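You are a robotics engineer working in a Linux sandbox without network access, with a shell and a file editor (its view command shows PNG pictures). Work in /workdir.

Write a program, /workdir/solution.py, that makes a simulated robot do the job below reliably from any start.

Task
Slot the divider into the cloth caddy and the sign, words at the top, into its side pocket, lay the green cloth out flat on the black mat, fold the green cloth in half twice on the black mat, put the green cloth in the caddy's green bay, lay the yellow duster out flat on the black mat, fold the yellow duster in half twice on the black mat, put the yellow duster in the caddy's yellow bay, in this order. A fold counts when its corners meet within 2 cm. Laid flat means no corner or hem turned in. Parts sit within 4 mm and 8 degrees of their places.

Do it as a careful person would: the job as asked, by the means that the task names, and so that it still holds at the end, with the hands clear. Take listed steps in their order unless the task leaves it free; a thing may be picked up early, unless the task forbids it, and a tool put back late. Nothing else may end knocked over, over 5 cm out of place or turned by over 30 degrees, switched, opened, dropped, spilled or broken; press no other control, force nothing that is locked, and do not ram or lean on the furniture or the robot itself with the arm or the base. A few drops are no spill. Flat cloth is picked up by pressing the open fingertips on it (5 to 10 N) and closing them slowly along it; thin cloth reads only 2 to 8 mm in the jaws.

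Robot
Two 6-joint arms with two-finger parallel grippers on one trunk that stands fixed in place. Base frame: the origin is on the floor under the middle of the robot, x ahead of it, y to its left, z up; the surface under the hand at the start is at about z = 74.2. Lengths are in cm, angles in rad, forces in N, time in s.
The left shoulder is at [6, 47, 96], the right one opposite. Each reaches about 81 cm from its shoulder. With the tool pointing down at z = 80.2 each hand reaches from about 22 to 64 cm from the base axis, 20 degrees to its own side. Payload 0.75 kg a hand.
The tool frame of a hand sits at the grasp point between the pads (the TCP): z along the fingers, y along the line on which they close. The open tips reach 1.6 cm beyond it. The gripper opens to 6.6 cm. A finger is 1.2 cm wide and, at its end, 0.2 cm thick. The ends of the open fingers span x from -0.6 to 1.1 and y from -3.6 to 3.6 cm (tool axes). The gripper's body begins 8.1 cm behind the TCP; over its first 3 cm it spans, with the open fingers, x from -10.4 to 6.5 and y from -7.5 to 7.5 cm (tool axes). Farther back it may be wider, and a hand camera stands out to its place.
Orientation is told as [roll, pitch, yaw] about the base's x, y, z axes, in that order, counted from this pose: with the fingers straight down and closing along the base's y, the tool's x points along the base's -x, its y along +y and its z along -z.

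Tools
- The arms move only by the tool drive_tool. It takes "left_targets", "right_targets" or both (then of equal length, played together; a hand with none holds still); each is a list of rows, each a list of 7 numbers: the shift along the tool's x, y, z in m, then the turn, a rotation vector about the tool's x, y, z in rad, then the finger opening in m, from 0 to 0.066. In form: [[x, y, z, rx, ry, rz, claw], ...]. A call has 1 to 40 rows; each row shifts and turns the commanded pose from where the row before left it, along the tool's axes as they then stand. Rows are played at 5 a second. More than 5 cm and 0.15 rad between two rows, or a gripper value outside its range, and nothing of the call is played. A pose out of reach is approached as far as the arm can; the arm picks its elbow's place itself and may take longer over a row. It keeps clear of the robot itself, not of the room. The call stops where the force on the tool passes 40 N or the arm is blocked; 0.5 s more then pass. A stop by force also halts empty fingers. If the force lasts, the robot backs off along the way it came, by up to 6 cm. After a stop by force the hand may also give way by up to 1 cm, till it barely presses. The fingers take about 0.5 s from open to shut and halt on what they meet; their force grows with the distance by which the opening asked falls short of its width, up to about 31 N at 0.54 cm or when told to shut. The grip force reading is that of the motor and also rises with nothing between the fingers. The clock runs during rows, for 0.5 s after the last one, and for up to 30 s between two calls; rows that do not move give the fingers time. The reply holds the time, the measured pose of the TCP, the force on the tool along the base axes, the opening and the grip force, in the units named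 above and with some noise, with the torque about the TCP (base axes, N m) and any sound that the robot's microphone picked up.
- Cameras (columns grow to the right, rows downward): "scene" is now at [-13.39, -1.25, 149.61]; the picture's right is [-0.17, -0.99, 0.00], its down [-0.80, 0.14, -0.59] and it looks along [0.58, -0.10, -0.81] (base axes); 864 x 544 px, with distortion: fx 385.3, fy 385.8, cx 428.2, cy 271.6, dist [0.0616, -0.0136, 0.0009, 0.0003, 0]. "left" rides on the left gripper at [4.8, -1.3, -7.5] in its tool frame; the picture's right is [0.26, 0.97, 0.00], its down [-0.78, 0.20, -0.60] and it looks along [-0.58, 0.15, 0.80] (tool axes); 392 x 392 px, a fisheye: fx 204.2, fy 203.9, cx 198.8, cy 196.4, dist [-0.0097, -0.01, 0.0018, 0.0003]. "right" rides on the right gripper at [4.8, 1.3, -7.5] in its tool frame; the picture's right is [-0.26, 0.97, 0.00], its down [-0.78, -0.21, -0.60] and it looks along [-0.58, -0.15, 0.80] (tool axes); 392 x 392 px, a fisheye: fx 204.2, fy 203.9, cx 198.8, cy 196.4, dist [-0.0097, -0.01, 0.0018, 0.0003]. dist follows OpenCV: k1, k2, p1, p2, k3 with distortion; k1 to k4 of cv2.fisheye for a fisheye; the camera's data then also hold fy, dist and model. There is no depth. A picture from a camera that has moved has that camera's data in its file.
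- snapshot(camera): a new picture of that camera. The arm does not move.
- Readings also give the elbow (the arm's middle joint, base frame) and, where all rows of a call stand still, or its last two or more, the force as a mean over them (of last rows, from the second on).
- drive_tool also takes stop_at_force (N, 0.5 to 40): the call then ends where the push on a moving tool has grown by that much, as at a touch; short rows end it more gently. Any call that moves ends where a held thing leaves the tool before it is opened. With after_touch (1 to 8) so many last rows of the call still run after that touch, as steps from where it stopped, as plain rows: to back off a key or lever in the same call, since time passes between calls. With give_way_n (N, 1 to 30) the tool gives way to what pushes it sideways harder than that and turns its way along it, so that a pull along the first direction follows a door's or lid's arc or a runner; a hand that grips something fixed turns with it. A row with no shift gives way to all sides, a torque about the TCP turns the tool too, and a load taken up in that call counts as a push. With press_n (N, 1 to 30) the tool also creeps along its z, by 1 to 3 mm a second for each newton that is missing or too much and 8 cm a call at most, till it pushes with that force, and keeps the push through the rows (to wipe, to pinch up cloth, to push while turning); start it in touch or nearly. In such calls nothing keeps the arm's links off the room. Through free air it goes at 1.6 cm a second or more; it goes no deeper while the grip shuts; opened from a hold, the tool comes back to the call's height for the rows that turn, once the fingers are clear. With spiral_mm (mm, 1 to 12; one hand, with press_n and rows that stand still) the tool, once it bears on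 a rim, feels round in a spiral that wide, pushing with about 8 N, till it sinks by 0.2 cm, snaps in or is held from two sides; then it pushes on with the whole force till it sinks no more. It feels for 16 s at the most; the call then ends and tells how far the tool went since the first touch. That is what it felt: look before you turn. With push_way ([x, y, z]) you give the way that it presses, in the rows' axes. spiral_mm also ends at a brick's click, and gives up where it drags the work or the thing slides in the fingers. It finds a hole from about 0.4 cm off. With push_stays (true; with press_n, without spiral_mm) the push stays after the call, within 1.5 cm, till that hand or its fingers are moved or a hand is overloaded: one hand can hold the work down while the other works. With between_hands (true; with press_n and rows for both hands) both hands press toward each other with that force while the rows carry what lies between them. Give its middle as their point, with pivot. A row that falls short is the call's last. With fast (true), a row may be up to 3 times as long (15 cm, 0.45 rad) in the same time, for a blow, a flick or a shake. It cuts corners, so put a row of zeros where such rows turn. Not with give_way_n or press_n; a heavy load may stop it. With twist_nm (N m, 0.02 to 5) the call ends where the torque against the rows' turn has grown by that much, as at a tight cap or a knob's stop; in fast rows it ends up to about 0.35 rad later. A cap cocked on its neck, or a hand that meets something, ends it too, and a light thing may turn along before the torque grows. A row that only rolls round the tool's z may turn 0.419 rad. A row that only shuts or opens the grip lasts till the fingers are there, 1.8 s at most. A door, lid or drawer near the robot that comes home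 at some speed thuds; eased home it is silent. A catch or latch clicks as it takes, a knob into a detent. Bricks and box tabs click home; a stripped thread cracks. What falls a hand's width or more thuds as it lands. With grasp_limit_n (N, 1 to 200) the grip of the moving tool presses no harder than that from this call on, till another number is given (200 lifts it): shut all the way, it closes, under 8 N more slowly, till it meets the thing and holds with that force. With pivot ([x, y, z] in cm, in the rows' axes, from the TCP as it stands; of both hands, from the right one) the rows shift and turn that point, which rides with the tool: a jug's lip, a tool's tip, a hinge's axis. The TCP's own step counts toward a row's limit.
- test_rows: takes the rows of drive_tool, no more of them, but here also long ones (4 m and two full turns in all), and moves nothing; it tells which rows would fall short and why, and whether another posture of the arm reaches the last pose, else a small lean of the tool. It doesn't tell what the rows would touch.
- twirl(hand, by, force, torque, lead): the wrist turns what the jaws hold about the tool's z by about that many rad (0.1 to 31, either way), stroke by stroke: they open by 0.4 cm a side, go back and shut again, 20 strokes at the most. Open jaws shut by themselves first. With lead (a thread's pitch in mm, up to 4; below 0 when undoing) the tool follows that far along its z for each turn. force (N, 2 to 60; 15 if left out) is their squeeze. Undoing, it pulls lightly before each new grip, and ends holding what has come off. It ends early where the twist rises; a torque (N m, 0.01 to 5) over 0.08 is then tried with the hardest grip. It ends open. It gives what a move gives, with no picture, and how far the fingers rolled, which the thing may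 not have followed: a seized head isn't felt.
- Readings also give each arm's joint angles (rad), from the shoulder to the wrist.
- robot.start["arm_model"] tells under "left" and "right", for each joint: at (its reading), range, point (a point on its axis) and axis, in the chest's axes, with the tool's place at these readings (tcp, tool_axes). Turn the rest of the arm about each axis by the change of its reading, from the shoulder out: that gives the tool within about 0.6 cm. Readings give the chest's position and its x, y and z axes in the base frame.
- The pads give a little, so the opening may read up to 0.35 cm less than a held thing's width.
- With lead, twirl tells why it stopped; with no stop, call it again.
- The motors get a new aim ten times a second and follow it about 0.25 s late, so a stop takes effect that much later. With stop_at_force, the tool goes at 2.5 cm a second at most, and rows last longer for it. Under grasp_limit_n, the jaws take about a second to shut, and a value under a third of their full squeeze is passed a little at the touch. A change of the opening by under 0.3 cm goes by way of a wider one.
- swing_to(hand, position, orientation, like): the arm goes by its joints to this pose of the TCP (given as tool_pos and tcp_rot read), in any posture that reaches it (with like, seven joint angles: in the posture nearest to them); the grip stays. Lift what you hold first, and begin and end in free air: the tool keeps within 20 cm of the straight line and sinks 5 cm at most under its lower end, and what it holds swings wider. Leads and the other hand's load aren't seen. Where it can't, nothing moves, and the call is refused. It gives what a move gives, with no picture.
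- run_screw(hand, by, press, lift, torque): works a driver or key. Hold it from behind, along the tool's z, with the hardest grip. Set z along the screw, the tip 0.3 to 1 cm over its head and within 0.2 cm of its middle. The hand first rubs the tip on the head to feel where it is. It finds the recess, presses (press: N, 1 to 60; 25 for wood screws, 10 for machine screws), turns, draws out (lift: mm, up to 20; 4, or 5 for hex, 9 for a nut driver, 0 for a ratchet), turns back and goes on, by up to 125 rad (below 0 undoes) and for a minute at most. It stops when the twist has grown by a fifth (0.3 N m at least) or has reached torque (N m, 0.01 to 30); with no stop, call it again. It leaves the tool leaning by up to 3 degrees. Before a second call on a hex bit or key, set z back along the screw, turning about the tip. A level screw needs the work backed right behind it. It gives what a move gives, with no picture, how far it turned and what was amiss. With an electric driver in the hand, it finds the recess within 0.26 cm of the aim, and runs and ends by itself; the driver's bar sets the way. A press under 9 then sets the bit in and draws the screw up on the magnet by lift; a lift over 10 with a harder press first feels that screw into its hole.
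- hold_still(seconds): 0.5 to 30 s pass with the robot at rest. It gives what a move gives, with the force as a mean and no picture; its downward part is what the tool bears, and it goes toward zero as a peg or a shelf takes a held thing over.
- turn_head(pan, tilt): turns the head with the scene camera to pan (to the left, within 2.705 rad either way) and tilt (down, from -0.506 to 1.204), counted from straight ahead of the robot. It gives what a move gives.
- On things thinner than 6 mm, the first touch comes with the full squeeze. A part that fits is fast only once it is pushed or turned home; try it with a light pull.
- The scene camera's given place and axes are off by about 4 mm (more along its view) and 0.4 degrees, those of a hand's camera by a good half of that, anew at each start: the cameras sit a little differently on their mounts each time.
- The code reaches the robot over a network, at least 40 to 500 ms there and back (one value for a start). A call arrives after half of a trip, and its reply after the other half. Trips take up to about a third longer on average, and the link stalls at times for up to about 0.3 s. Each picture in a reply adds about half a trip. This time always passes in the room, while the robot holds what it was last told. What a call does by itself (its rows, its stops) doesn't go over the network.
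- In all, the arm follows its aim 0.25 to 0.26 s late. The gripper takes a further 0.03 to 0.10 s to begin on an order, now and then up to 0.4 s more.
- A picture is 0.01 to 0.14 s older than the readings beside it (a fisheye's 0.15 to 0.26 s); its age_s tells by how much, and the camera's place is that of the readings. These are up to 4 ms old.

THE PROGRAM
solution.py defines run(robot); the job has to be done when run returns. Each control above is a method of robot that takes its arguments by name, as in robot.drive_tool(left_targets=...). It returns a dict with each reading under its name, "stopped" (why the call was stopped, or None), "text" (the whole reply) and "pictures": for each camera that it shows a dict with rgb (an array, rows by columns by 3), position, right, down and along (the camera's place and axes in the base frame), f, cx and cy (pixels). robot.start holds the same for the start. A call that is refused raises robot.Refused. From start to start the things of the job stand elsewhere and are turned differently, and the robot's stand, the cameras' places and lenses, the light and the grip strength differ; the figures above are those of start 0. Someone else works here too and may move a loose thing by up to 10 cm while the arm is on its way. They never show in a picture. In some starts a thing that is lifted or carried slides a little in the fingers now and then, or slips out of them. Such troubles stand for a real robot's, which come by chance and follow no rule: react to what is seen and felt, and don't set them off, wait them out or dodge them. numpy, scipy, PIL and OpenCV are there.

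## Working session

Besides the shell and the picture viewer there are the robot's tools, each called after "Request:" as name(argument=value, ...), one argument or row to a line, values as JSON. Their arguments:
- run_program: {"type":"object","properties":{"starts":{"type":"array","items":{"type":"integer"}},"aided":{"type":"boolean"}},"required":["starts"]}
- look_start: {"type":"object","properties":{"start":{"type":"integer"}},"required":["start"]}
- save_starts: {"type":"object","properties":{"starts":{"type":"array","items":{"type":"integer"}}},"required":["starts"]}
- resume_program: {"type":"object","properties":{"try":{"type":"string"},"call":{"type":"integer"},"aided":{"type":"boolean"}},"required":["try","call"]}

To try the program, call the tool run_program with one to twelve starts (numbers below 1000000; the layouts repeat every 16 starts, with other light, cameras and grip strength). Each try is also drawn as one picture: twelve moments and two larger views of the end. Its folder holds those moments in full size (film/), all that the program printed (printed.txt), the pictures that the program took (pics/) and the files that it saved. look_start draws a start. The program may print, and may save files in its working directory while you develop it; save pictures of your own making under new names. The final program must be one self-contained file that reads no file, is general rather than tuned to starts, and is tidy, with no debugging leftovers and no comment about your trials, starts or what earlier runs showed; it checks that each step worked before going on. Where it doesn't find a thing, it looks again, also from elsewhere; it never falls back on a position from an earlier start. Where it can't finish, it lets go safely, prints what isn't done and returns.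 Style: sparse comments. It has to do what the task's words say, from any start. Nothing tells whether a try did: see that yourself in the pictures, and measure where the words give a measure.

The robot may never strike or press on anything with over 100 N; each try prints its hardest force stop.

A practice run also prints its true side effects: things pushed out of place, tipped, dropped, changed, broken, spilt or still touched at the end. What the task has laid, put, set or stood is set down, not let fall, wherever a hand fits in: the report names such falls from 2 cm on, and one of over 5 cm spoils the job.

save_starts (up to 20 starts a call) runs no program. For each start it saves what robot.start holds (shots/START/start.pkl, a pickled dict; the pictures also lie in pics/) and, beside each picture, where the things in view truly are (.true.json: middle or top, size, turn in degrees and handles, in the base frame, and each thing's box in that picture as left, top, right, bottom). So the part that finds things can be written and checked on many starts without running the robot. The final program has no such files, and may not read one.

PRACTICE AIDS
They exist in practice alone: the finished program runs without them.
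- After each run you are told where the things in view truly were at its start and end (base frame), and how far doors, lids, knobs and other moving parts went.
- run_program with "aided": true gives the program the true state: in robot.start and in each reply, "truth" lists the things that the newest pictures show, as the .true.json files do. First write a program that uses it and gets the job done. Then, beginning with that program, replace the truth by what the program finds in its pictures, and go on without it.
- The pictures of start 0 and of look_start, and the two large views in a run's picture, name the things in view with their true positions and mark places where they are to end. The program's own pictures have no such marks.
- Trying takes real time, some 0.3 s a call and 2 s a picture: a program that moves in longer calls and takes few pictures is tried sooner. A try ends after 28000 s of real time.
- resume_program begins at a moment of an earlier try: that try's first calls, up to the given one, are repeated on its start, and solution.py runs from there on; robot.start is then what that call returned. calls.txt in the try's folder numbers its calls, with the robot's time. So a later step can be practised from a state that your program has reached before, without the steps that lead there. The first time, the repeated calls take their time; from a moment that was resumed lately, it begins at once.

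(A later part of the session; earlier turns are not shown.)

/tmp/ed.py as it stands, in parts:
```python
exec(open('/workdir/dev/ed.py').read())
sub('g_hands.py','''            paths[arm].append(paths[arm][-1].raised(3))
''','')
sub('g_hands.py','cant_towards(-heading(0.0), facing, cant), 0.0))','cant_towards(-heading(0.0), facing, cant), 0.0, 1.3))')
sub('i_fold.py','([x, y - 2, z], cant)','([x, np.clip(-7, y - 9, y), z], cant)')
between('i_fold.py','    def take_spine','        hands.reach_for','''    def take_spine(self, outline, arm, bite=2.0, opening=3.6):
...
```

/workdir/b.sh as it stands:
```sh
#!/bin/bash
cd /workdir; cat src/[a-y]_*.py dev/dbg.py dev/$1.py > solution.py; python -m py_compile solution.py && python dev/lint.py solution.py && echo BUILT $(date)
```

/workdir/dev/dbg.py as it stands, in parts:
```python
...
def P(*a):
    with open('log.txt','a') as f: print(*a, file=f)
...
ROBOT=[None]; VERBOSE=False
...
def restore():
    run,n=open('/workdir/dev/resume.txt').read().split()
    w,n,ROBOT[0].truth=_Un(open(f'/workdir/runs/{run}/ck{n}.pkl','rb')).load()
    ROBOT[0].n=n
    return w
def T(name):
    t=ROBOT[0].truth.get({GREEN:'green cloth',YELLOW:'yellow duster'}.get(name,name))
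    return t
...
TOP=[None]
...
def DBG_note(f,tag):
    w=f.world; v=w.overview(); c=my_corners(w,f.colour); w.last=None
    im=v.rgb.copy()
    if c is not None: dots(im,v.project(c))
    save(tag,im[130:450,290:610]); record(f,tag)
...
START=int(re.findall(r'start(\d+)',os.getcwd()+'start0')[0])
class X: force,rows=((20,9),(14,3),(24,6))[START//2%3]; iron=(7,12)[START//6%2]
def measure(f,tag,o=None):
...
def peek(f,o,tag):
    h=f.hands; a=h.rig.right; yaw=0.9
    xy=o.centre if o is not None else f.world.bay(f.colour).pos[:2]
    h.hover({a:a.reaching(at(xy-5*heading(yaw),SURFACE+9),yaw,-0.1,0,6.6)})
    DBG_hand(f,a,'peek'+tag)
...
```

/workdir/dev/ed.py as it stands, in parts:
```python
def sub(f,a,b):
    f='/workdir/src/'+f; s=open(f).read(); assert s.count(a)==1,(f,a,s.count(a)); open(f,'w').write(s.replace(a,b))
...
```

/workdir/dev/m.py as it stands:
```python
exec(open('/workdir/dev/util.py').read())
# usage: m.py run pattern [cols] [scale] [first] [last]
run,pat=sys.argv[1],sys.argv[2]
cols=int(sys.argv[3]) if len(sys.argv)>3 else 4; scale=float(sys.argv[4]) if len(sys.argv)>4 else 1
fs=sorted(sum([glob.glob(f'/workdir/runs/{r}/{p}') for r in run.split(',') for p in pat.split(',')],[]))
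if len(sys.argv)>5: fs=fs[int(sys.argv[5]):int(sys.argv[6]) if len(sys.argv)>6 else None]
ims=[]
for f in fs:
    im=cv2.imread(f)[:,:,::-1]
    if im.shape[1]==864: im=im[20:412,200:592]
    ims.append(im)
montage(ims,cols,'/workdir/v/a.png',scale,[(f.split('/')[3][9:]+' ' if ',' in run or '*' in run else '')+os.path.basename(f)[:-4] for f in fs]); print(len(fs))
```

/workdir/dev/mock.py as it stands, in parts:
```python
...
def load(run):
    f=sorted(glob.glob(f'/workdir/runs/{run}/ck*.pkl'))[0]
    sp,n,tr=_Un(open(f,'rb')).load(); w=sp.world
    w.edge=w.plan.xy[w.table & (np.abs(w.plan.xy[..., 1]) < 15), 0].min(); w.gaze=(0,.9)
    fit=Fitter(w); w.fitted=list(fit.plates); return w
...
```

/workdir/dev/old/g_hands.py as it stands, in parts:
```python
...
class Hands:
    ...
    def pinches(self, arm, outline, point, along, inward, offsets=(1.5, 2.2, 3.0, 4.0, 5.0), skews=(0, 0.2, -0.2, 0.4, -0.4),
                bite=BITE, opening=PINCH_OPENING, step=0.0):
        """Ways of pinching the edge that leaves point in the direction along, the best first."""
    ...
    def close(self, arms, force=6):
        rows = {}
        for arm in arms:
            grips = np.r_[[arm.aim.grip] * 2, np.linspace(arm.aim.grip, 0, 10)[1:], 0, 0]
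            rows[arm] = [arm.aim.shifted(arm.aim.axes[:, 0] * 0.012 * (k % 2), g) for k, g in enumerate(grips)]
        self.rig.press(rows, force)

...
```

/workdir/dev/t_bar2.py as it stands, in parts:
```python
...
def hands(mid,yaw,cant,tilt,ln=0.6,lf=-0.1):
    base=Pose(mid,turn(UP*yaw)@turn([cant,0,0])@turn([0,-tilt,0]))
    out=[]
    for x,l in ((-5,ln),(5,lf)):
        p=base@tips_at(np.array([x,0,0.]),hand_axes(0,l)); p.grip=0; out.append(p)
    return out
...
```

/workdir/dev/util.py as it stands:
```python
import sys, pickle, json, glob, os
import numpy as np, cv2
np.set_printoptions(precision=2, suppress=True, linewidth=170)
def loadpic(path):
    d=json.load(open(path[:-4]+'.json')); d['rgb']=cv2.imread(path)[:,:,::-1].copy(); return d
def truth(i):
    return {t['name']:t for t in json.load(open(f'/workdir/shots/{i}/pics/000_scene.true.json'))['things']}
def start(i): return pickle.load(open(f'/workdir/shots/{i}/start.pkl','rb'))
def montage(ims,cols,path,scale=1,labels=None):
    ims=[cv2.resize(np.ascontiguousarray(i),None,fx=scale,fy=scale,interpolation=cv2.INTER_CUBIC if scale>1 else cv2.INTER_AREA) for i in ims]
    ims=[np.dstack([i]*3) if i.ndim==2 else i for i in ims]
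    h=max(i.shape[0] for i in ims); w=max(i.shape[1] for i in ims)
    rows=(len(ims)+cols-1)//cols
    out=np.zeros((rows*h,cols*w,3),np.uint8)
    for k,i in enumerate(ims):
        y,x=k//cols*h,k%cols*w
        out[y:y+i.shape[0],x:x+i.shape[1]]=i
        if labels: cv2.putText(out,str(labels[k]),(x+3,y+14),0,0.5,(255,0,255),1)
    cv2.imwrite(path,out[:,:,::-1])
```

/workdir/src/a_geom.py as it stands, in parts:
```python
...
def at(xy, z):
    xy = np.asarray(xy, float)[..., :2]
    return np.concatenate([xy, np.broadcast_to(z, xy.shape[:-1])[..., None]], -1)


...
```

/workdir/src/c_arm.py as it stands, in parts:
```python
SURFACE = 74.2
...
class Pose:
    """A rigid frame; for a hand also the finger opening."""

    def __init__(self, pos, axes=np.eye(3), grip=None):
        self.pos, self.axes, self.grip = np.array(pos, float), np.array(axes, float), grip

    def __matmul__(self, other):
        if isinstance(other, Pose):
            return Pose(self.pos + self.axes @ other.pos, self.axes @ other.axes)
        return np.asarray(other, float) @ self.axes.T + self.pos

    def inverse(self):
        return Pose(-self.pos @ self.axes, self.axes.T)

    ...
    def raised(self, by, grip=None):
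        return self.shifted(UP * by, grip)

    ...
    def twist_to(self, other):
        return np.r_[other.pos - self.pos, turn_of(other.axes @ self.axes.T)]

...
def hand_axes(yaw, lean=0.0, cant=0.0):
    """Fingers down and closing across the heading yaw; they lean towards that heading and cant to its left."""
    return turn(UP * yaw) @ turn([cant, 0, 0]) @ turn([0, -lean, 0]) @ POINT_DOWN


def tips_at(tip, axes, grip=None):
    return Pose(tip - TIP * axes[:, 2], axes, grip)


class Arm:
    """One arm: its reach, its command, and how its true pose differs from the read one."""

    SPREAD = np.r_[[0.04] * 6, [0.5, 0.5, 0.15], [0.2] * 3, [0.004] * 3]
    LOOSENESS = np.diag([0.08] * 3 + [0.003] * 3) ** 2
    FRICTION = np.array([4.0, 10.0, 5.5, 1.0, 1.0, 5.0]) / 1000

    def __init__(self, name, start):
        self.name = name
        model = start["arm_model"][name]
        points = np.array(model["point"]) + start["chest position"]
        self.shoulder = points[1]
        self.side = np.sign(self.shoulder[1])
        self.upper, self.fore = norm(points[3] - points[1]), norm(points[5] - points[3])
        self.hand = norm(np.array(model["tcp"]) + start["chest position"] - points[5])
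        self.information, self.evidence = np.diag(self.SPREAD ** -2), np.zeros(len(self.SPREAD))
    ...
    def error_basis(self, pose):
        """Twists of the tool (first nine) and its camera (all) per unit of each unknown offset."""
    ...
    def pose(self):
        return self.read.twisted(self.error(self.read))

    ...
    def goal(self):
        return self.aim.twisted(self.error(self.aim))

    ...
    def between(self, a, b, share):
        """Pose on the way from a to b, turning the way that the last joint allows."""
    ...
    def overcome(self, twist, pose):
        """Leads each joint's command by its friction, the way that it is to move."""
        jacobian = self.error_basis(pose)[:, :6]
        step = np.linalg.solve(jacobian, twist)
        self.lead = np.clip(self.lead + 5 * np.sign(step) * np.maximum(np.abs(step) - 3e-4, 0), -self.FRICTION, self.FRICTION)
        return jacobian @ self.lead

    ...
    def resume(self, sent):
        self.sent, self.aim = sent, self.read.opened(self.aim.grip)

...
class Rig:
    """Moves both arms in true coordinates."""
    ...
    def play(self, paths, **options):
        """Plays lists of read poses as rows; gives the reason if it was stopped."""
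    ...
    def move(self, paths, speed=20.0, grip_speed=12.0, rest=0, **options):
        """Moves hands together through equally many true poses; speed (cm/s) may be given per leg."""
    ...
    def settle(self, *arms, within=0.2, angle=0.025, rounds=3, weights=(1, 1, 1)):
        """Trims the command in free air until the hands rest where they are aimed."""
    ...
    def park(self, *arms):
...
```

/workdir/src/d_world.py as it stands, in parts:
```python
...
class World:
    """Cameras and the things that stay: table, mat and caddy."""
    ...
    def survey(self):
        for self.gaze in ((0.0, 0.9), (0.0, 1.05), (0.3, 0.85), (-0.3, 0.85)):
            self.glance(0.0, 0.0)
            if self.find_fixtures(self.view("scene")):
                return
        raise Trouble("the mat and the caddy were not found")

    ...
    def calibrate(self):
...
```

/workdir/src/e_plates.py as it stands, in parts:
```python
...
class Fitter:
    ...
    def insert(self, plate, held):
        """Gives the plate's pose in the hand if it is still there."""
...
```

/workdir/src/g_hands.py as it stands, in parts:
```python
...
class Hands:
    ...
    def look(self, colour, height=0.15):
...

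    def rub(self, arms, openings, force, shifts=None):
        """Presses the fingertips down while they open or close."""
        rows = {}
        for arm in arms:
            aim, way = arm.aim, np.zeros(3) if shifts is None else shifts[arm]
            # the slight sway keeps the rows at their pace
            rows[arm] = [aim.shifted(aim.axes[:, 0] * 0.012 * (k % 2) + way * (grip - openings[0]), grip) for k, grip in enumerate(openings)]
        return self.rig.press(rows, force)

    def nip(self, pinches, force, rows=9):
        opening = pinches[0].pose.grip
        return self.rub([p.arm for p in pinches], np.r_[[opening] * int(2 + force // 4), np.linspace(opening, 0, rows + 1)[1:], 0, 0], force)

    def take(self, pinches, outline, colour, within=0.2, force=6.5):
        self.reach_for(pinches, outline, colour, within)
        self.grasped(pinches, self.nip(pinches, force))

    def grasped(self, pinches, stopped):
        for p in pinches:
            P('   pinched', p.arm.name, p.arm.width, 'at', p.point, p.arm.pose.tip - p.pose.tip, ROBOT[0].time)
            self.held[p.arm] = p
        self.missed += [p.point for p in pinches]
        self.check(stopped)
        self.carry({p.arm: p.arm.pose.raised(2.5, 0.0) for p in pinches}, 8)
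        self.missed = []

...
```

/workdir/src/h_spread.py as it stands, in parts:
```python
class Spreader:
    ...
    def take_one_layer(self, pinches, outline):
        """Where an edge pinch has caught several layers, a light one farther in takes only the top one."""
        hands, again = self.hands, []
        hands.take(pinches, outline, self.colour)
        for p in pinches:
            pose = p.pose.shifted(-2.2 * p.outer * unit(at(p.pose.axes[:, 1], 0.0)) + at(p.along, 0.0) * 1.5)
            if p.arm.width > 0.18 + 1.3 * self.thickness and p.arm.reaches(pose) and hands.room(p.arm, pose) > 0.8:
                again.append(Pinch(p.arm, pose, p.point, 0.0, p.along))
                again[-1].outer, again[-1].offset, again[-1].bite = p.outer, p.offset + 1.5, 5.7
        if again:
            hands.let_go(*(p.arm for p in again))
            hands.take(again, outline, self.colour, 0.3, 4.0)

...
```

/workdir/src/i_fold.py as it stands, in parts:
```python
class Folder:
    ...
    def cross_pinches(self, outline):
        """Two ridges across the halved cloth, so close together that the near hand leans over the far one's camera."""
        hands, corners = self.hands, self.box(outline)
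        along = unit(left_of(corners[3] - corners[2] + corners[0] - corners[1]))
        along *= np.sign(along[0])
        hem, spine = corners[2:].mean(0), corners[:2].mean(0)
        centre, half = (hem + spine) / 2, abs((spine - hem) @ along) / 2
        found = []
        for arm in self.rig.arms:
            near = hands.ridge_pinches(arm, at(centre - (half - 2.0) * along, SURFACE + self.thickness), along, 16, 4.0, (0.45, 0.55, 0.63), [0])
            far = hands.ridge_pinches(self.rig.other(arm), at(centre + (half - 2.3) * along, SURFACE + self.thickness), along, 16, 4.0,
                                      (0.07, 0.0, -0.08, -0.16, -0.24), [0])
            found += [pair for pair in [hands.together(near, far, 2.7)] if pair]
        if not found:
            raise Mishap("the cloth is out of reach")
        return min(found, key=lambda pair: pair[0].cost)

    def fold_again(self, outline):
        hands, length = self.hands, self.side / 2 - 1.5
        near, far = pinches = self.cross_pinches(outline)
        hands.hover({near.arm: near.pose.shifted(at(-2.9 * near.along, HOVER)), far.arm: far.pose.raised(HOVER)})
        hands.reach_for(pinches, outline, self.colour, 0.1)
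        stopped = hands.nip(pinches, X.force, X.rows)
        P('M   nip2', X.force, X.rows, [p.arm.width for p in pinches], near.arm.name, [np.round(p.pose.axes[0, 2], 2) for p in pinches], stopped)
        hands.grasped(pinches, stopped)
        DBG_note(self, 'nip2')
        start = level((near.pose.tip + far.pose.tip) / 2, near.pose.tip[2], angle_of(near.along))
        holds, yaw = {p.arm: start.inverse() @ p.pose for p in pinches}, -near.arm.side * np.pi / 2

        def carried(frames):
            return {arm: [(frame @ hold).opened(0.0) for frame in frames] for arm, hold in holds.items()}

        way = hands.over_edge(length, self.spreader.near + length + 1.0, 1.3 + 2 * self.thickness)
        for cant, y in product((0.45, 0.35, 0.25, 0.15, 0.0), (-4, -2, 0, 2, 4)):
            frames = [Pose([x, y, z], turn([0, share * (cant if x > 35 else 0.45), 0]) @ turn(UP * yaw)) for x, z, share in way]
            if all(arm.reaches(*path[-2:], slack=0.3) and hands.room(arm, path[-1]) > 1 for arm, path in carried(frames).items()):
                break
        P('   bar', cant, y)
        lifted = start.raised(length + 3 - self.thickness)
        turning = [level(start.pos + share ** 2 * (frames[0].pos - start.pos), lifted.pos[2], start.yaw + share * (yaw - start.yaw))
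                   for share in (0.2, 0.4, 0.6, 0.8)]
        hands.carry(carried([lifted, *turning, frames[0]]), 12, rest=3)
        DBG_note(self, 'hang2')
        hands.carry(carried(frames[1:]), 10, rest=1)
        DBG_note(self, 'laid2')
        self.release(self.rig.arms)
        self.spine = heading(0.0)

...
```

```bash
cd /workdir; cat > dev/t_k.py <<'E'
import pickle,numpy as np
np.set_printoptions(precision=2,suppress=True,linewidth=170)
D=pickle.load(open('runs/037_start62/D.pkl','rb'))
rows=[];base=None
for d in D:
    J=d['J']; dq=np.linalg.solve(J,d['d']); tau=J.T@np.r_[d['f'],100*d['tq']]/100
    print(d['arm'],d['tag'],'dq',dq*1000,'tau',tau,'lead',d['lead']*1000)
    if d['tag']=='air': base=None; continue
    if base is None: base=(dq,tau); continue
    rows.append((dq-base[0],tau-base[1]))
Q=np.array([r[0] for r in rows]); T=np.array([r[1] for r in rows])
for j in range(6):
    k=-(Q[:,j]@T[:,j])/(Q[:,j]@Q[:,j]); print(j,'K',k,'rms tau',T[:,j].std(),'res',(T[:,j]+k*Q[:,j]).std())
E
python dev/t_k.py
```

```text
left air dq [ -1.16   0.34  18.46  -0.68 -13.43   2.77] tau [ 0.24 -1.02 -0.86  0.13 -0.22  0.01] lead [-4.  10.   5.5  1.  -1.  -5. ]
left -0.3 dq [ -0.97   8.34  15.75   0.22 -18.33   0.66] tau [ 0.27 -4.15 -1.65  0.07  0.23  0.03] lead [-4.   10.    3.95  1.   -1.   -5.  ]
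left -0.7 dq [ -0.9   16.78  14.02   0.84 -23.75  -0.31] tau [-0.05 -5.86 -1.42 -0.05  0.95  0.07] lead [-4.   10.    2.97  1.   -1.   -5.  ]
left -1.1 dq [  0.01  23.96  13.01  -0.73 -30.87  -0.13] tau [-0.13 -7.5  -0.59 -0.07  2.04  0.14] lead [-4.   10.    1.08  1.   -1.   -5.  ]
left -1.5 dq [  0.05  32.58   9.17  -0.02 -36.06  -2.18] tau [ -0.12 -10.1   -1.84   0.06   2.38   0.05] lead [-4.   10.   -1.73  1.   -1.   -5.  ]
left air dq [ -4.77 -39.81  23.86  -3.15  -8.99  -4.31] tau [-0.61  0.35 -2.07  0.28 -2.28  0.04] lead [ -4.  -10.    5.5  -1.   -1.   -5. ]
left -0.3 dq [ -4.48 -11.62  15.75   0.54  -9.08 -12.16] tau [ 1.21  0.3   2.06 -0.19  1.99  0.05] lead [-4.  10.  -5.5  1.  -1.  -5. ]
left -0.7 dq [ -3.33  -4.02  13.14  -2.42 -13.05 -11.  ] tau [ 1.1  -1.01  1.48 -0.01  2.14  0.06] lead [-4.  10.  -5.5  1.  -1.  -5. ]
left -1.1 dq [ -2.25   2.98  11.85  -3.89 -18.09 -14.23] tau [ 0.94 -2.26  1.47  0.11  2.77  0.14] lead [-4.  10.  -5.5  1.  -1.  -5. ]
left -1.5 dq [ -1.04   7.79  14.57  -5.86 -25.63 -14.27] tau [ 0.14 -3.92  0.17  0.33  2.41  0.16] lead [-4.  10.  -5.5  1.  -1.  -5. ]
left air dq [ -6.23   6.05  -7.28   7.63  -6.94 -11.37] tau [0.33 0.73 2.52 0.12 1.69 0.02] lead [-2.09 10.   -5.5   1.   -1.   -5.  ]
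left -0.3 dq [ -6.71   8.67  -3.88   5.62 -15.08  -2.7 ] tau [ 0.17 -0.46  2.17  0.05  1.82 -0.09] lead [-2.09 10.   -5.5  -1.   -1.    5.  ]
left -0.7 dq [ -6.99  14.93  -1.28   3.36 -22.46  -0.99] tau [ 0.4  -3.16  1.97  0.15  2.59 -0.2 ] lead [-2.09 10.   -5.5  -1.   -1.    5.  ]
left -1.1 dq [ -7.41  20.77   1.75   1.97 -30.58   0.05] tau [ 0.64 -5.5   1.8   0.2   3.25 -0.27] lead [-2.09 10.   -5.5  -1.   -1.    5.  ]
left -1.5 dq [ -7.96  27.46   3.46   1.44 -38.97   0.42] tau [ 0.53 -7.32  1.96  0.3   3.97 -0.24] lead [-2.09 10.   -5.5  -1.   -1.    5.  ]
right air dq [ -5.44 -32.09   0.71  26.89   0.99 -20.54] tau [ 0.23  0.62 -1.44  0.17 -1.03  0.07] lead [ -4.  -10.    5.5   1.    1.   -5. ]
right -0.3 dq [ -1.37  -1.62  -4.98  29.34  -4.18 -22.34] tau [ 0.28 -3.31 -1.64  0.17  0.05  0.09] lead [-4.   10.    4.34  1.   -1.   -5.  ]
right -0.7 dq [ -1.37   7.6   -5.62  30.46 -13.42 -23.8 ] tau [ 0.09 -5.09 -0.68  0.12  1.15  0.1 ] lead [-4.   10.    3.62  1.   -1.   -5.  ]
right -1.1 dq [ -1.19  16.7   -6.87  31.59 -22.83 -25.11] tau [ 0.1  -6.8  -0.4   0.12  1.83  0.15] lead [-4.   10.    2.03  1.   -1.   -5.  ]
right -1.5 dq [ -0.79  25.15  -8.14  31.63 -33.12 -25.4 ] tau [ 0.32 -8.52  1.44  0.13  3.3   0.24] lead [-4.   10.   -0.44  1.   -1.   -5.  ]
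right air dq [  8.81 -11.92 -15.87  23.36  -4.32  -7.24] tau [-0.31  0.57  2.03 -0.2   1.39  0.02] lead [ 4.    9.03 -5.5   1.   -1.    2.34]
right -0.3 dq [ 8.73 -9.69 -9.51 22.61 -9.73 -6.49] tau [-0.09 -0.43  1.62 -0.08  1.51  0.04] lead [ 4.   10.   -5.5   1.   -1.    2.34]
right -0.7 dq [  8.77  -3.2   -7.7   21.91 -17.21  -7.15] tau [-0.06 -3.23  1.18 -0.11  2.38  0.1 ] lead [ 4.   10.   -5.5   1.   -1.    2.34]
right -1.1 dq [  8.43   2.75  -5.21  21.92 -25.65  -7.55] tau [-0.04 -5.51  1.15 -0.04  3.29  0.15] lead [ 4.   10.   -5.5   1.   -1.    2.34]
right -1.5 dq [  7.61   9.96  -4.83  23.7  -32.    -9.22] tau [ 0.14 -7.53  0.79 -0.02  3.93  0.1 ] lead [ 4.   10.   -5.5   1.   -1.    2.34]
right air dq [ -1.26 -45.22  21.55  26.24  -9.85 -14.54] tau [-0.57 -0.67 -2.97  0.24 -2.63  0.07] lead [ -4.   -10.     4.18  -1.    -1.    -5.  ]
right -0.3 dq [ -0.85 -11.52   6.49  24.56 -12.3  -11.61] tau [ 0.42 -0.4   0.67  0.01  0.9  -0.03] lead [-4.  10.  -5.5  1.  -1.  -5. ]
right -0.7 dq [ -0.44 -10.39  12.48  24.64 -18.58 -14.14] tau [ 0.71 -1.1   1.65  0.07  2.22  0.03] lead [-4.  10.  -5.5  1.  -1.  -5. ]
right -1.1 dq [  0.85  -2.97  10.67  21.58 -22.16 -10.27] tau [ 0.1  -3.49 -0.22  0.23  1.66  0.06] lead [-4.  10.  -5.5  1.  -1.  -5. ]
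right -1.5 dq [  2.01   2.33  13.56  20.16 -30.95 -12.75] tau [ 0.41 -4.53  0.24  0.34  2.65  0.12] lead [-4.  10.  -5.5  1.  -1.  -5. ]
right air dq [  7.86 -32.39  -9.87  18.97  -2.98  -5.83] tau [-0.06  1.    0.47  0.17 -0.01  0.03] lead [ 4.   -1.54 -5.5   1.    0.37 -5.  ]
right -0.3 dq [  4.37  -4.82  -9.86  22.32 -22.02  -6.3 ] tau [-0.07 -4.09  1.05  0.09  2.12 -0.12] lead [ 4.  10.  -5.5 -1.  -1.   5. ]
right -0.7 dq [  2.44   3.3  -12.35  25.98 -26.72  -7.3 ] tau [ 0.46 -6.48  0.86 -0.05  2.89 -0.24] lead [ 4.  10.  -5.5 -1.  -1.   5. ]
right -1.1 dq [  0.2   10.87 -12.69  25.32 -35.52  -3.72] tau [ 0.14 -8.09  1.39 -0.04  3.84 -0.27] lead [ 4.  10.  -5.5 -1.  -1.   5. ]
0 K 154.4785978638336 rms tau 0.3644739079631626 res 0.2593752118431713
1 K 263.0987755318064 rms tau 1.7449360825218068 res 1.1538312387522265
2 K 60.67880184455179 rms tau 1.0194610677645433 res 0.9856506411395937
3 K 59.21004144635642 rms tau 0.17608528629118858 res 0.0788966208392493
4 K 102.06423495472177 rms tau 0.7480995199722926 res 0.3950511459081437
5 K 37.19002567186343 rms tau 0.10199611271507744 res 0.070296605959373
```

```bash
cd /workdir; cp -r src dev/old/src_0024 2>/dev/null; cat dev/ed.py; python - <<'E'
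import sys; sys.path.insert(0,'dev')
from ed import *
sub('c_arm.py','''    """A rigid frame; for a hand also the finger opening."""

    def __init__(self, pos, axes=np.eye(3), grip=None):
        self.pos, self.axes, self.grip = np.array(pos, float), np.array(axes, float), grip
''','''    """A rigid frame; for a hand also the finger opening and how hard it is to press down."""

    def __init__(self, pos, axes=np.eye(3), grip=None, push=0.0):
        self.pos, self.axes, self.grip, self.push = np.array(pos, float), np.array(axes, float), grip, push
''')
sub('c_arm.py','''    FRICTION = np.array([4.0, 10.0, 5.5, 1.0, 1.0, 5.0]) / 1000
''','''    FRICTION = np.array([4.0, 10.0, 5.5, 1.0, 1.0, 5.0]) / 1000
    STIFFNESS = np.array([3.0, 3.0, 3.0, 1.0, 1.0, 1.0]) * 1e4
''')
sub('c_arm.py','''        step = np.linalg.solve(jacobian, twist)
''','''        if pose.push:
            # the joints are wound up so that the fingertips press straight down and do not skid
            self.lead = np.zeros(6)
            return jacobian @ (jacobian[2] * -pose.push / self.STIFFNESS)
        step = np.linalg.solve(jacobian, twist)
''')
E
cat > dev/p_e.py <<'E'
@guarded
def run(robot):
    rig=Rig(robot); w=World(rig); rig.park(); w.survey(); w.calibrate(); L,R=rig.arms; D=[]
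    for a,xy,yaw,lean in ((L,(33,5),0,0.1),(L,(33,-8),0,0.6),(L,(42,8),-1.57,0.1),(R,(33,-12),1.57,0.1),(R,(38,-16),0,0.0),(R,(58,-18),1.57,0.3),(R,(33,-4),0,0.6)):
        p=tips_at(at(xy,SURFACE),hand_axes(yaw,lean),4.0)
        rig.move({a:[a.goal.raised(3),p.raised(14),p.raised(1.3)]},20,rest=3)
        for F in (12,26):
            rig.move({a:p.raised(1.3)},10,rest=1); rig.settle(a,within=0.1,angle=0.012,rounds=4,weights=(1,1,0.4))
            rig.move({a:p.raised(-0.4)},4); r0=a.read; e0=a.pose.tip-p.tip
            aim=a.aim.raised(a.read.pos[2]-a.aim.pos[2])
            s=rig.play({a:[Pose(aim.pos,aim.axes,4.0,F*k) for k in (0.4,0.7,1,1)]}); r1=a.read; f1=a.force
            s=rig.play({a:[Pose(aim.pos+aim.axes[:,0]*0.012*(k%2),aim.axes,g,F) for k,g in enumerate(np.r_[np.linspace(4,0,10)[1:],0,0])]})
            P(a.name,xy,lean,F,'touch',e0,'loaded',r1.tip-r0.tip,f1,'closed',a.read.tip-r0.tip,a.force,'final',a.pose.tip-p.tip,'rot',r0.twist_to(a.read)[3:]*1000,'dq',np.linalg.solve(a.error_basis(r0)[:,:6],r0.twist_to(a.read))*1000,s)
        rig.move({a:p.raised(14)},15)
        if a is L and xy[0]==42: rig.park(L)
    rig.park()
E
./b.sh p_e
```

```text
def sub(f,a,b):
    f='/workdir/src/'+f; s=open(f).read(); assert s.count(a)==1,(f,a,s.count(a)); open(f,'w').write(s.replace(a,b))
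def between(f,a,b,new):
    f='/workdir/src/'+f; s=open(f).read(); i=s.index(a); j=s.index(b,i) if b else len(s); open(f,'w').write(s[:i]+new+s[j:])
BUILT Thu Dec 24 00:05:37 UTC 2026
```

Request:
run_program(
  starts=[62],
  aided=true,
)

```text
start 62: the program ran to its end; ended at 229 s after 134 calls; force stops 0; side effects: none; picture: runs/038_start62/film.png
truly, at the start (base frame, cm): red divider middle [54.3, -2.1, 76.7], turned -76.0 degrees; white sign middle [47.5, -6.7, 77.7], turned -93.0 degrees; green cloth middle [37.2, 26.4, 76.9], its own corners [[41.3, 34.3, 74.6], [34.1, 28.4, 74.3], [31.5, 18.8, 74.3], [39.6, 36.3, 78.5]], 18% lying open; black mat top [47.7, -6.5, 74.2], turned -90.0 degrees; caddy's green bay top [38.4, -36.0, 74.4], turned -90.0 degrees; yellow duster middle [56.7, 24.0, 75.5], its own corners [[58.2, 31.0, 74.1], [60.7, 19.9, 74.1], [59.5, 19.0, 77.2], [52.8, 35.1, 74.2]], 31% lying open; caddy's yellow bay top [57.6, -36.0, 74.4], turned -90.0 degrees
truly, at the end (base frame, cm): red divider middle [54.3, -2.1, 76.7], turned -76.0 degrees; white sign middle [47.5, -6.7, 77.7], turned -93.0 degrees; green cloth middle [37.2, 26.4, 76.9], its own corners [[41.3, 34.3, 74.6], [34.1, 28.4, 74.3], [31.5, 18.8, 74.3], [39.6, 36.3, 78.5]], 18% lying open; black mat top [47.7, -6.5, 74.2], turned -90.0 degrees; caddy's green bay top [38.4, -36.0, 74.4], turned -90.0 degrees; yellow duster middle [56.7, 24.0, 75.5], its own corners [[58.2, 31.0, 74.1], [60.7, 19.9, 74.1], [59.5, 19.0, 77.2], [52.8, 35.1, 74.2]], 31% lying open; caddy's yellow bay top [57.6, -36.0, 74.4], turned -90.0 degrees; cloth caddy middle [48.0, -37.0, 76.0], turned -90.0 degrees
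```

```bash
cd /workdir; cat runs/038_start62/log.txt
```

```text
left (33, 5) 0.1 12 touch [ 0.19 -0.18  0.01] loaded [-0.09  0.18 -0.04] [ 1.4 -1.5  5.4] closed [-0.12  0.32 -0.04] [ 1.2 -0.8  6.8] final [ 0.07  0.14 -0.03] rot [9.   6.91 2.14] dq [ 1.8  -2.12  5.23 -2.78  7.98  2.31] None
left (33, 5) 0.1 26 touch [ 0.04 -0.17 -0.01] loaded [0.01 0.03 0.  ] [ 0.7 -0.4 18.8] closed [-0.02  0.21 -0.03] [ 0.3 -0.9 18.9] final [ 0.01  0.03 -0.04] rot [9.96 2.85 4.27] dq [ 0.45  1.39 -1.9   2.42 11.1  -4.06] None
left (33, -8) 0.6 12 touch [ 0.04 -0.21  0.34] loaded [-0.02  0.01 -0.01] [ 2.1 -6.7  4.7] closed [-0.29  0.26 -0.03] [-1.1  3.9  6.1] final [-0.25  0.04  0.32] rot [ 9.69  4.97 -6.91] dq [ -2.55 -11.15  21.53  -2.5   -2.99   4.47] None
left (33, -8) 0.6 26 touch [-0.1  -0.07  0.31] loaded [ 0.02  0.02 -0.01] [-0.5  0.6 21.2] closed [-0.34 -0.21 -0.01] [-2.1  2.1 23. ] final [-0.45 -0.28  0.29] rot [  7.31   3.92 -10.68] dq [ -5.39   4.99 -11.78  -7.32   7.65  15.93] None
left (42, 8) 0.1 12 touch [-0.01 -0.2   0.03] loaded [-0.02  0.01  0.  ] [ 4.9 -3.7  7.6] closed [-0.02  0.17  0.02] [-1.2  2.8  8.1] final [-0.03 -0.04  0.05] rot [1.04 3.97 1.64] dq [ 2.94 -2.31  3.74 -2.72  2.2   2.68] None
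left (42, 8) 0.1 26 touch [ 0.22 -0.33  0.39] loaded [-0.53  0.49 -0.39] [ 1.6 -1.4 14.9] closed [-0.01  0.72 -0.37] [ 6.1 -4.1 14.1] final [0.21 0.38 0.02] rot [16.11 13.82  0.84] dq [ 8.95  4.36  4.2   1.19 12.91  7.01] None
right (33, -12) 0.1 12 touch [ 0.09 -0.05  0.  ] loaded [ 0.   -0.02  0.  ] [3.4 4.9 7.7] closed [-0.22 -0.13  0.01] [-0.7 -0.1  6.4] final [-0.14 -0.19  0.01] rot [-1.82  3.1  -1.67] dq [ 1.43 -4.36  8.33  1.57 -0.75  1.91] None
right (33, -12) 0.1 26 touch [-0.01 -0.03 -0.  ] loaded [ 0.04 -0.04  0.  ] [ 3.2  3.7 19.3] closed [-0.04 -0.18  0.01] [-0.3 -1.  17.8] final [-0.04 -0.2   0.01] rot [ 1.88 -2.1  -7.23] dq [-1.62 -5.46 10.87  0.33 -8.73  4.51] None
right (38, -16) 0.0 12 touch [0.04 0.14 0.04] loaded [-0.1  -0.1  -0.12] [2.  1.5 3.1] closed [-0.23 -0.02 -0.11] [-0.5  0.4  4.9] final [-0.19  0.12 -0.08] rot [-0.72  5.05  2.03] dq [ 1.72  0.31  4.42  3.97 -0.47 -3.  ] None
right (38, -16) 0.0 26 touch [0.2  0.21 0.14] loaded [-0.35 -0.36 -0.21] [ 1.9 -0.3 12.6] closed [-0.5  -0.17 -0.21] [-1.5 -0.9 15. ] final [-0.3   0.02 -0.08] rot [-9.2  14.54 -3.72] dq [3.26 1.62 6.2  3.94 8.94 4.63] None
right (58, -18) 0.3 12 touch [0.08 0.   0.22] loaded [-0.01 -0.03 -0.  ] [-7.  -2.5  8.9] closed [ 0.23 -0.19 -0.  ] [-6.2 -2.5  8.7] final [ 0.31 -0.19  0.22] rot [-5.74  5.03 -7.34] dq [ -3.04  10.97 -23.59  -7.15  16.47  12.82] None
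right (58, -18) 0.3 26 touch [0.12 0.14 0.23] loaded [-0.05 -0.04 -0.01] [ 2.5  0.1 17.2] closed [-0.21 -0.29 -0.03] [-0.7 -1.  19.1] final [-0.08 -0.16  0.2 ] rot [-8.67  7.04 -5.7 ] dq [-1.18 -7.87 15.04 -6.55  0.45  7.25] None
right (33, -4) 0.6 12 touch [-0.01  0.08  0.41] loaded [-0.02 -0.05 -0.  ] [-1.1 -2.3 11.5] closed [-0.17 -0.19 -0.01] [-3.1 -3.4 12. ] final [-0.16 -0.12  0.39] rot [-8.4  11.65  1.02] dq [ -1.28  -3.66   2.13  19.08   3.52 -21.2 ] None
right (33, -4) 0.6 26 touch [0.23 0.11 0.42] loaded [-0.03 -0.11 -0.03] [ 2.3  3.7 14.2] closed [-0.3  -0.42 -0.06] [-2.8  0.8 20.6] final [-0.06 -0.31  0.36] rot [-19.19   3.43  -0.37] dq [ 4.44 -2.7   7.24  7.97 14.25 -9.8 ] None
```

```bash
cd /workdir; python - <<'E'
import sys; sys.path.insert(0,'dev')
from ed import *
sub('c_arm.py','np.array([3.0, 3.0, 3.0, 1.0, 1.0, 1.0]) * 1e4','np.array([2.4, 2.4, 2.7, 1.1, 1.1, 1.1]) * 1e4')
between('g_hands.py','    def rub(','    def take(','''    def rub(self, arms, openings, force, shifts=None):
        """Presses the fingertips down while they open or close."""
        touch = {arm: arm.aim.raised(arm.read.pos[2] - arm.aim.pos[2]) for arm in arms}
        stopped = self.rig.play({arm: [Pose(p.pos, p.axes, p.grip, (force + 2) * k) for k in (0.4, 0.7, 1, 1)] for arm, p in touch.items()})
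        rows = {}
        for arm, p in touch.items():
            push, way = force + 2 + np.clip(force - arm.force[2], -5, 5), np.zeros(3) if shifts is None else shifts[arm]
            # the slight sway keeps the rows at their pace
            rows[arm] = [Pose(p.pos + p.axes[:, 0] * 0.012 * (k % 2) + way * (grip - openings[0]), p.axes, grip, push) for k, grip in enumerate(openings)]
        return stopped or self.rig.play(rows)

    def nip(self, pinches, force):
        opening = pinches[0].pose.grip
        return self.rub([p.arm for p in pinches], np.r_[np.linspace(opening, 0, int(2 * opening) + 2), 0, 0], force)

''')
sub('g_hands.py','within=0.2, force=6.5):','within=0.2, force=11.0):')
sub('g_hands.py',"p.arm.pose.tip - p.pose.tip, ROBOT[0].time)","p.arm.pose.tip - p.pose.tip, p.arm.force, ROBOT[0].time)")
sub('h_spread.py','self.colour, 0.3, 4.0)','self.colour, 0.3, 8.0)')
sub('i_fold.py','''along, 16, 4.0, (0.45''','''along, 16, X.opening, (0.45''')
sub('i_fold.py','''along, 16, 4.0,
''','''along, 16, X.opening,
''')
sub('i_fold.py','''(half - 2.0) * along''','''(half - X.inset) * along''')
sub('i_fold.py','''        stopped = hands.nip(pinches, X.force, X.rows)
        P('M   nip2', X.force, X.rows,''','''        stopped = hands.nip(pinches, X.force)
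        if X.twice:
            P('M   first', [p.arm.width for p in pinches])
            hands.rig.move({p.arm: [p.pose.raised(0.4, 0.0), p.pose.raised(0.6), p.pose.raised(-0.4)] for p in pinches}, 4)
            stopped = hands.nip(pinches, X.force)
        P('M   nip2', X.force, X.opening,''')
sub('i_fold.py',"""        DBG_note(self, 'nip2')
""","""        DBG_note(self, 'nip2'); P('M   lifted', [p.arm.width for p in pinches])
""")
sub('i_fold.py',"""        DBG_note(self, 'hang2')
""","""        DBG_note(self, 'hang2'); P('M   hung', [p.arm.width for p in pinches])
""")
s=open('dev/dbg.py').read()
s=s.replace("class X: force,rows=((20,9),(14,3),(24,6))[START//2%3]; iron=(7,12)[START//6%2]","""class X: force=24; opening=5.5; inset=2.0; twice=0; iron=11
Pose.push=0.0
def variant():
    q=open('/workdir/dev/queue.txt').read().split('\\n'); open('/workdir/dev/queue.txt','w').write('\\n'.join(q[1:]))
    open('/workdir/dev/resume.txt','w').write(' '.join(q[0].split()[:2]))
    for kv in q[0].split()[2:]: k,v=kv.split('='); setattr(X,k,eval(v))
    P('M VARIANT',q[0])""")
open('dev/dbg.py','w').write(s)
E
cat > dev/p_r.py <<'E'
@guarded
def run(robot):
    variant(); f=restore(); TOP[0]=f; h=f.hands; colour=f.colour
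    o=h.look(colour,0.15+f.thickness); measure(f,'f1',o)
    f.fold_again(o)
    o=h.look(colour,0.15+2*f.thickness); measure(f,'f2',o); peek(f,o,'f2')
E
printf '036_start68 200 opening=5.5 force=24\n036_start68 200 opening=4.5 force=24 twice=1\n034_start60 329 opening=5.5 force=24\n' > dev/queue.txt; ./b.sh p_r; cat dev/r.sh dev/s.sh
```

```text
BUILT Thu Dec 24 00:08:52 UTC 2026
cd /workdir; N=${1:-$(ls runs | tail -1 | cut -c1-3)}
for r in runs/${N}_*; do echo "== ${r#runs/} seat-tries $(grep -c SEAT $r/log.txt) looks $(grep -c ^LOOK $r/log.txt) alerts $(grep -c '^   !' $r/log.txt)"; grep "^M \|Error\|Trouble:" $r/log.txt | sed 's/^M //; s/  */ /g; s/\[ /[/g; s/ \]/]/g' | cut -c1-170; done
cd /workdir; date; R=$(ls runs | tail -1); grep -v '^     \[' runs/$R/log.txt | cut -c1-200; python dev/m.py $R 'd*.png' ${1:-6} ${2:-0.8}
```

Request:
resume_program(
  try="036_start68",
  call=200,
  aided=true,
)

```text
start 68: the program ran to its end; ended at 371 s after 24 calls; force stops 0; side effects: none; picture: runs/039_start68/film.png
truly, at the start (base frame, cm): red divider middle [50.3, -5.5, 76.7], turned -102.0 degrees; white sign middle [47.7, -19.6, 77.7], turned -121.0 degrees; green cloth middle [38.2, 26.6, 76.8], its own corners [[44.0, 34.7, 75.1], [35.5, 30.0, 74.3], [30.8, 21.4, 74.3], [45.0, 33.8, 75.9]], 20% lying open; black mat top [47.7, -6.5, 74.2], turned -90.0 degrees; caddy's green bay top [38.4, -36.0, 74.4], turned -90.0 degrees; yellow duster middle [56.7, 24.0, 75.5], its own corners [[58.2, 31.0, 74.1], [60.7, 19.9, 74.1], [59.5, 19.0, 77.2], [52.8, 35.1, 74.2]], 31% lying open; caddy's yellow bay top [57.6, -36.0, 74.4], turned -90.0 degrees; cloth caddy middle [48.0, -37.0, 76.0], turned -90.0 degrees
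truly, at the end (base frame, cm): red divider middle [48.1, -36.1, 76.9], turned -90.0 degrees; white sign middle [48.0, -46.5, 77.9], turned -180.0 degrees; green cloth middle [37.7, -3.7, 75.4], its own corners [[31.2, 2.9, 75.7], [32.8, 3.8, 74.5], [31.0, 3.0, 75.1], [29.9, 1.2, 75.2]], 27% lying open; black mat top [47.7, -6.5, 74.2], turned -90.0 degrees; caddy's green bay top [38.4, -36.1, 74.4], turned -90.0 degrees; yellow duster middle [56.7, 24.0, 75.5], its own corners [[58.2, 31.0, 74.1], [60.7, 19.9, 74.1], [59.5, 19.0, 77.2], [52.8, 35.1, 74.2]], 31% lying open; caddy's yellow bay top [57.6, -36.1, 74.4], turned -90.0 degrees; cloth caddy middle [48.0, -37.1, 76.0], turned -90.0 degrees
```

Request:
resume_program(
  try="036_start68",
  call=200,
  aided=true,
)

```text
start 68: the program ran to its end; ended at 375 s after 27 calls; force stops 0; side effects: none; picture: runs/040_start68/film.png
truly, at the start (base frame, cm): red divider middle [50.3, -5.5, 76.7], turned -102.0 degrees; white sign middle [47.7, -19.6, 77.7], turned -121.0 degrees; green cloth middle [38.2, 26.6, 76.8], its own corners [[44.0, 34.7, 75.1], [35.5, 30.0, 74.3], [30.8, 21.4, 74.3], [45.0, 33.8, 75.9]], 20% lying open; black mat top [47.7, -6.5, 74.2], turned -90.0 degrees; caddy's green bay top [38.4, -36.0, 74.4], turned -90.0 degrees; yellow duster middle [56.7, 24.0, 75.5], its own corners [[58.2, 31.0, 74.1], [60.7, 19.9, 74.1], [59.5, 19.0, 77.2], [52.8, 35.1, 74.2]], 31% lying open; caddy's yellow bay top [57.6, -36.0, 74.4], turned -90.0 degrees; cloth caddy middle [48.0, -37.0, 76.0], turned -90.0 degrees
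truly, at the end (base frame, cm): red divider middle [48.1, -36.1, 76.9], turned -90.0 degrees; white sign middle [48.0, -46.5, 77.9], turned -180.0 degrees; green cloth middle [37.6, -3.5, 75.4], its own corners [[31.1, 2.8, 75.9], [32.3, 3.6, 74.5], [30.6, 2.9, 75.0], [30.0, 1.8, 75.4]], 27% lying open; black mat top [47.7, -6.5, 74.2], turned -90.0 degrees; caddy's green bay top [38.4, -36.1, 74.4], turned -90.0 degrees; yellow duster middle [56.7, 24.0, 75.5], its own corners [[58.2, 31.0, 74.1], [60.7, 19.9, 74.1], [59.5, 19.0, 77.2], [52.8, 35.1, 74.2]], 31% lying open; caddy's yellow bay top [57.6, -36.1, 74.4], turned -90.0 degrees; cloth caddy middle [48.0, -37.1, 76.0], turned -90.0 degrees
```

```bash
cd /workdir; for r in $(ls runs | tail -2); do echo == $r; grep -v '^     \[' runs/$r/log.txt | cut -c1-200; done; python dev/m.py $(ls runs | tail -2 | paste -sd,) 'd*.png' 9 0.6
```

```text
== 039_start68
M VARIANT 036_start68 200 opening=5.5 force=24
LOOK 201 t 326.9 wall 318 held [] area 0.51 (0.51, [[31.1, -21.9, 75.1], [32.0, 5.5, 75.2], [32.3, 5.8, 74.5], [31.3, -21.8, 74.5]])
M g f1 201 t326 WORST 0.8 [-0.3 -0.3  0.7] [-0.2 -0.1  0.6] box [15.2 28.1] at [-16.   -1.6]
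   locate left [0.12 0.42] [-0.26 -0.06] 77 0.086 1444
   locate right [-0.48 -0.54] [-0.    0.01] 73 0.073 1119
M   nip2 24 5.5 [0.97, 1.2] left [0.59, 0.07] None
   pinched left 0.97 at [33.77 -7.92] [ 0.11 -0.2   0.54] [ 0.2 -4.6 23.5] 346.9
   pinched right 1.2 at [43.63 -7.93] [0.13 0.08 0.28] [ 0.4  0.  26.8] 346.9
M   lifted [0.9, 0.8]
   bar 0.35 -4
M   hung [0.88, 0.75]
LOOK 222 t 367.4 wall 381 held [] area 0.29 (0.27, [[31.2, 2.9, 75.7], [32.8, 3.8, 74.5], [31.0, 3.0, 75.1], [29.9, 1.2, 75.2]])
M g f2 222 t367 XY 3.9 3d 4.0 [-1.8 -0.8  0.6] [-2.9 -2.6  0.7] [-1.6 -0.9  1.2] box [15.3 16.2] at [-16.5   9.2]
== 040_start68
M VARIANT 036_start68 200 opening=4.5 force=24 twice=1
LOOK 201 t 326.9 wall 1 held [] area 0.51 (0.51, [[31.1, -21.9, 75.1], [32.0, 5.5, 75.2], [32.3, 5.8, 74.5], [31.3, -21.8, 74.5]])
M g f1 201 t326 WORST 0.8 [-0.3 -0.3  0.7] [-0.2 -0.1  0.6] box [15.2 28.1] at [-16.   -1.6]
   locate left [0.12 0.42] [-0.25  0.01] 76 0.083 1434
   locate right [-0.48 -0.54] [ 0.   -0.01] 67 0.074 1121
M   first [0.97, 1.2]
M   nip2 24 4.5 [1.05, 1.15] left [0.59, 0.07] None
   pinched left 1.05 at [33.82 -7.93] [ 0.25 -0.23  0.51] [ 0.3 -2.1 24.1] 351.3
   pinched right 1.15 at [43.68 -7.95] [0.04 0.17 0.27] [-0.7  0.5 25.4] 351.3
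M   lifted [0.93, 0.95]
   bar 0.35 -4
M   hung [0.8, 0.75]
LOOK 225 t 371.4 wall 72 held [] area 0.29 (0.27, [[31.1, 2.8, 75.9], [32.3, 3.6, 74.5], [30.6, 2.9, 75.0], [30.0, 1.8, 75.4]])
M g f2 225 t371 XY 2.9 3d 3.1 [-1.7 -0.7  0.5] [-2.3 -1.8  0.9] [-1.2 -0.8  1.4] box [15.  15.7] at [-16.7   9.3]
16
```

View /workdir/v/a.png

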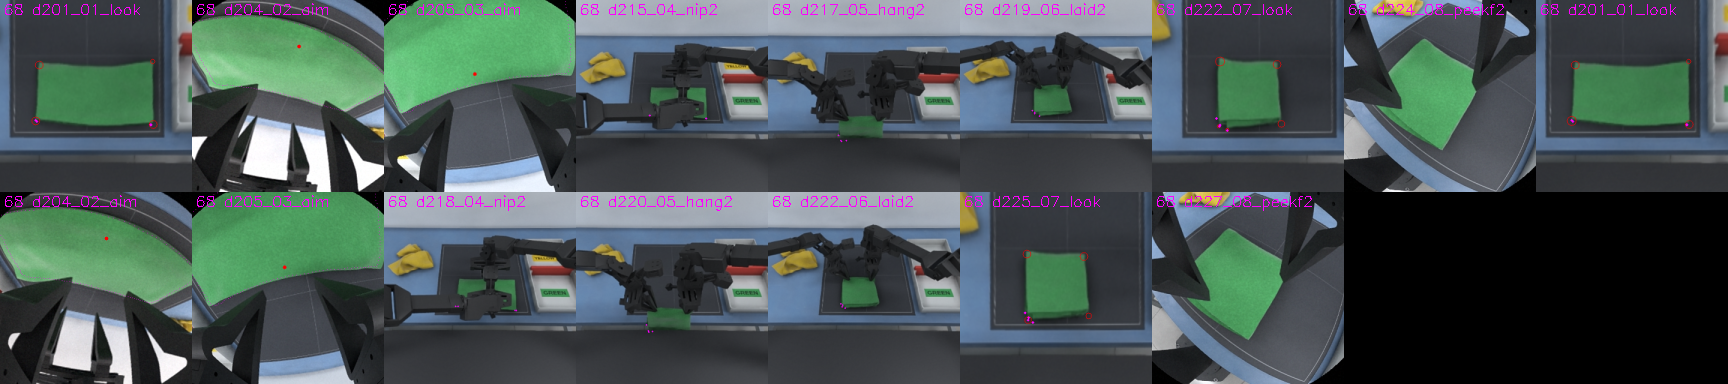

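```bash
cd /workdir; cat dev/queue.txt; ls runs | tail -3
```

```text
034_start60 329 opening=5.5 force=24
038_start62
039_start68
040_start68
```

```bash
cd /workdir; cat runs/039_start68/rec.jsonl runs/040_start68/rec.jsonl; python dev/m.py 039_start68,040_start68 'd*2.png' 4 1.4
```

```text
{"tag": "f1", "n": 201, "t": 326.9, "colour": "g", "c": [[31.04, -21.37, 75.1], [31.94, 6.03, 75.2], [32.24, 6.33, 74.5], [31.24, -21.27, 74.5]], "tips": [[36.63, 35.81, 94.69], [36.47, -35.76, 94.14]], "w": [4.5, 4.47], "box": [15.2, 28.1], "spine": [1.0, 0.0]}
{"tag": "nip2", "n": 215, "t": 348.4, "colour": "g", "c": [[29.74, -17.97, 75.0], [31.04, 3.43, 75.1], [31.24, 3.73, 74.5], [30.04, -18.17, 74.5]], "tips": [[33.72, -7.62, 77.26], [43.14, -8.44, 76.99]], "w": [0.9, 0.8]}
{"tag": "hang2", "n": 217, "t": 354.5, "colour": "g", "c": [[19.14, 3.43, 78.6], [21.04, 4.43, 78.8], [19.34, 3.43, 77.5], [19.84, 1.73, 76.9]], "tips": [[20.92, 0.67, 89.95], [20.59, -8.71, 89.96]], "w": [0.88, 0.75]}
{"tag": "laid2", "n": 219, "t": 359.1, "colour": "g", "c": [[31.94, 3.33, 75.7], [33.44, 4.23, 74.5], [31.64, 3.33, 75.1], [30.54, 1.53, 75.2]], "tips": [[43.39, 0.38, 76.32], [43.13, -8.5, 76.45]], "w": [0.85, 0.75]}
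{"tag": "f2", "n": 222, "t": 367.4, "colour": "g", "c": [[31.14, 3.43, 75.7], [32.74, 4.33, 74.5], [30.94, 3.53, 75.1], [29.84, 1.73, 75.2]], "tips": [[36.27, 35.55, 93.91], [36.6, -35.81, 93.54]], "w": [4.5, 4.5], "box": [15.3, 16.2], "spine": [1.0, 0.0]}
{"tag": "f1", "n": 201, "t": 326.9, "colour": "g", "c": [[31.04, -21.37, 75.1], [31.94, 6.03, 75.2], [32.24, 6.33, 74.5], [31.24, -21.27, 74.5]], "tips": [[36.63, 35.81, 94.69], [36.47, -35.76, 94.14]], "w": [4.5, 4.47], "box": [15.2, 28.1], "spine": [1.0, 0.0]}
{"tag": "nip2", "n": 218, "t": 352.3, "colour": "g", "c": [[29.84, -18.37, 75.0], [31.34, 3.53, 75.2], [31.74, 4.63, 74.5], [30.14, -18.97, 74.5]], "tips": [[33.98, -7.66, 77.05], [43.13, -8.54, 76.8]], "w": [0.93, 0.95]}
{"tag": "hang2", "n": 220, "t": 358.4, "colour": "g", "c": [[19.34, 3.43, 78.3], [21.94, 4.53, 78.8], [20.64, 3.73, 76.8], [20.44, 2.33, 76.8]], "tips": [[21.16, 0.51, 90.17], [20.39, -8.65, 89.86]], "w": [0.8, 0.75]}
{"tag": "laid2", "n": 222, "t": 363.1, "colour": "g", "c": [[31.64, 3.33, 75.9], [32.84, 4.13, 74.5], [31.14, 3.53, 75.1], [30.64, 2.33, 75.4]], "tips": [[43.61, 0.31, 76.33], [43.15, -8.57, 76.17]], "w": [0.78, 0.75]}
{"tag": "f2", "n": 225, "t": 371.4, "colour": "g", "c": [[31.04, 3.33, 75.9], [32.24, 4.13, 74.5], [30.54, 3.43, 75.0], [29.94, 2.33, 75.4]], "tips": [[36.68, 35.54, 93.94], [36.41, -35.96, 93.39]], "w": [4.47, 4.5], "box": [15.0, 15.7], "spine": [1.0, 0.0]}
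8
```

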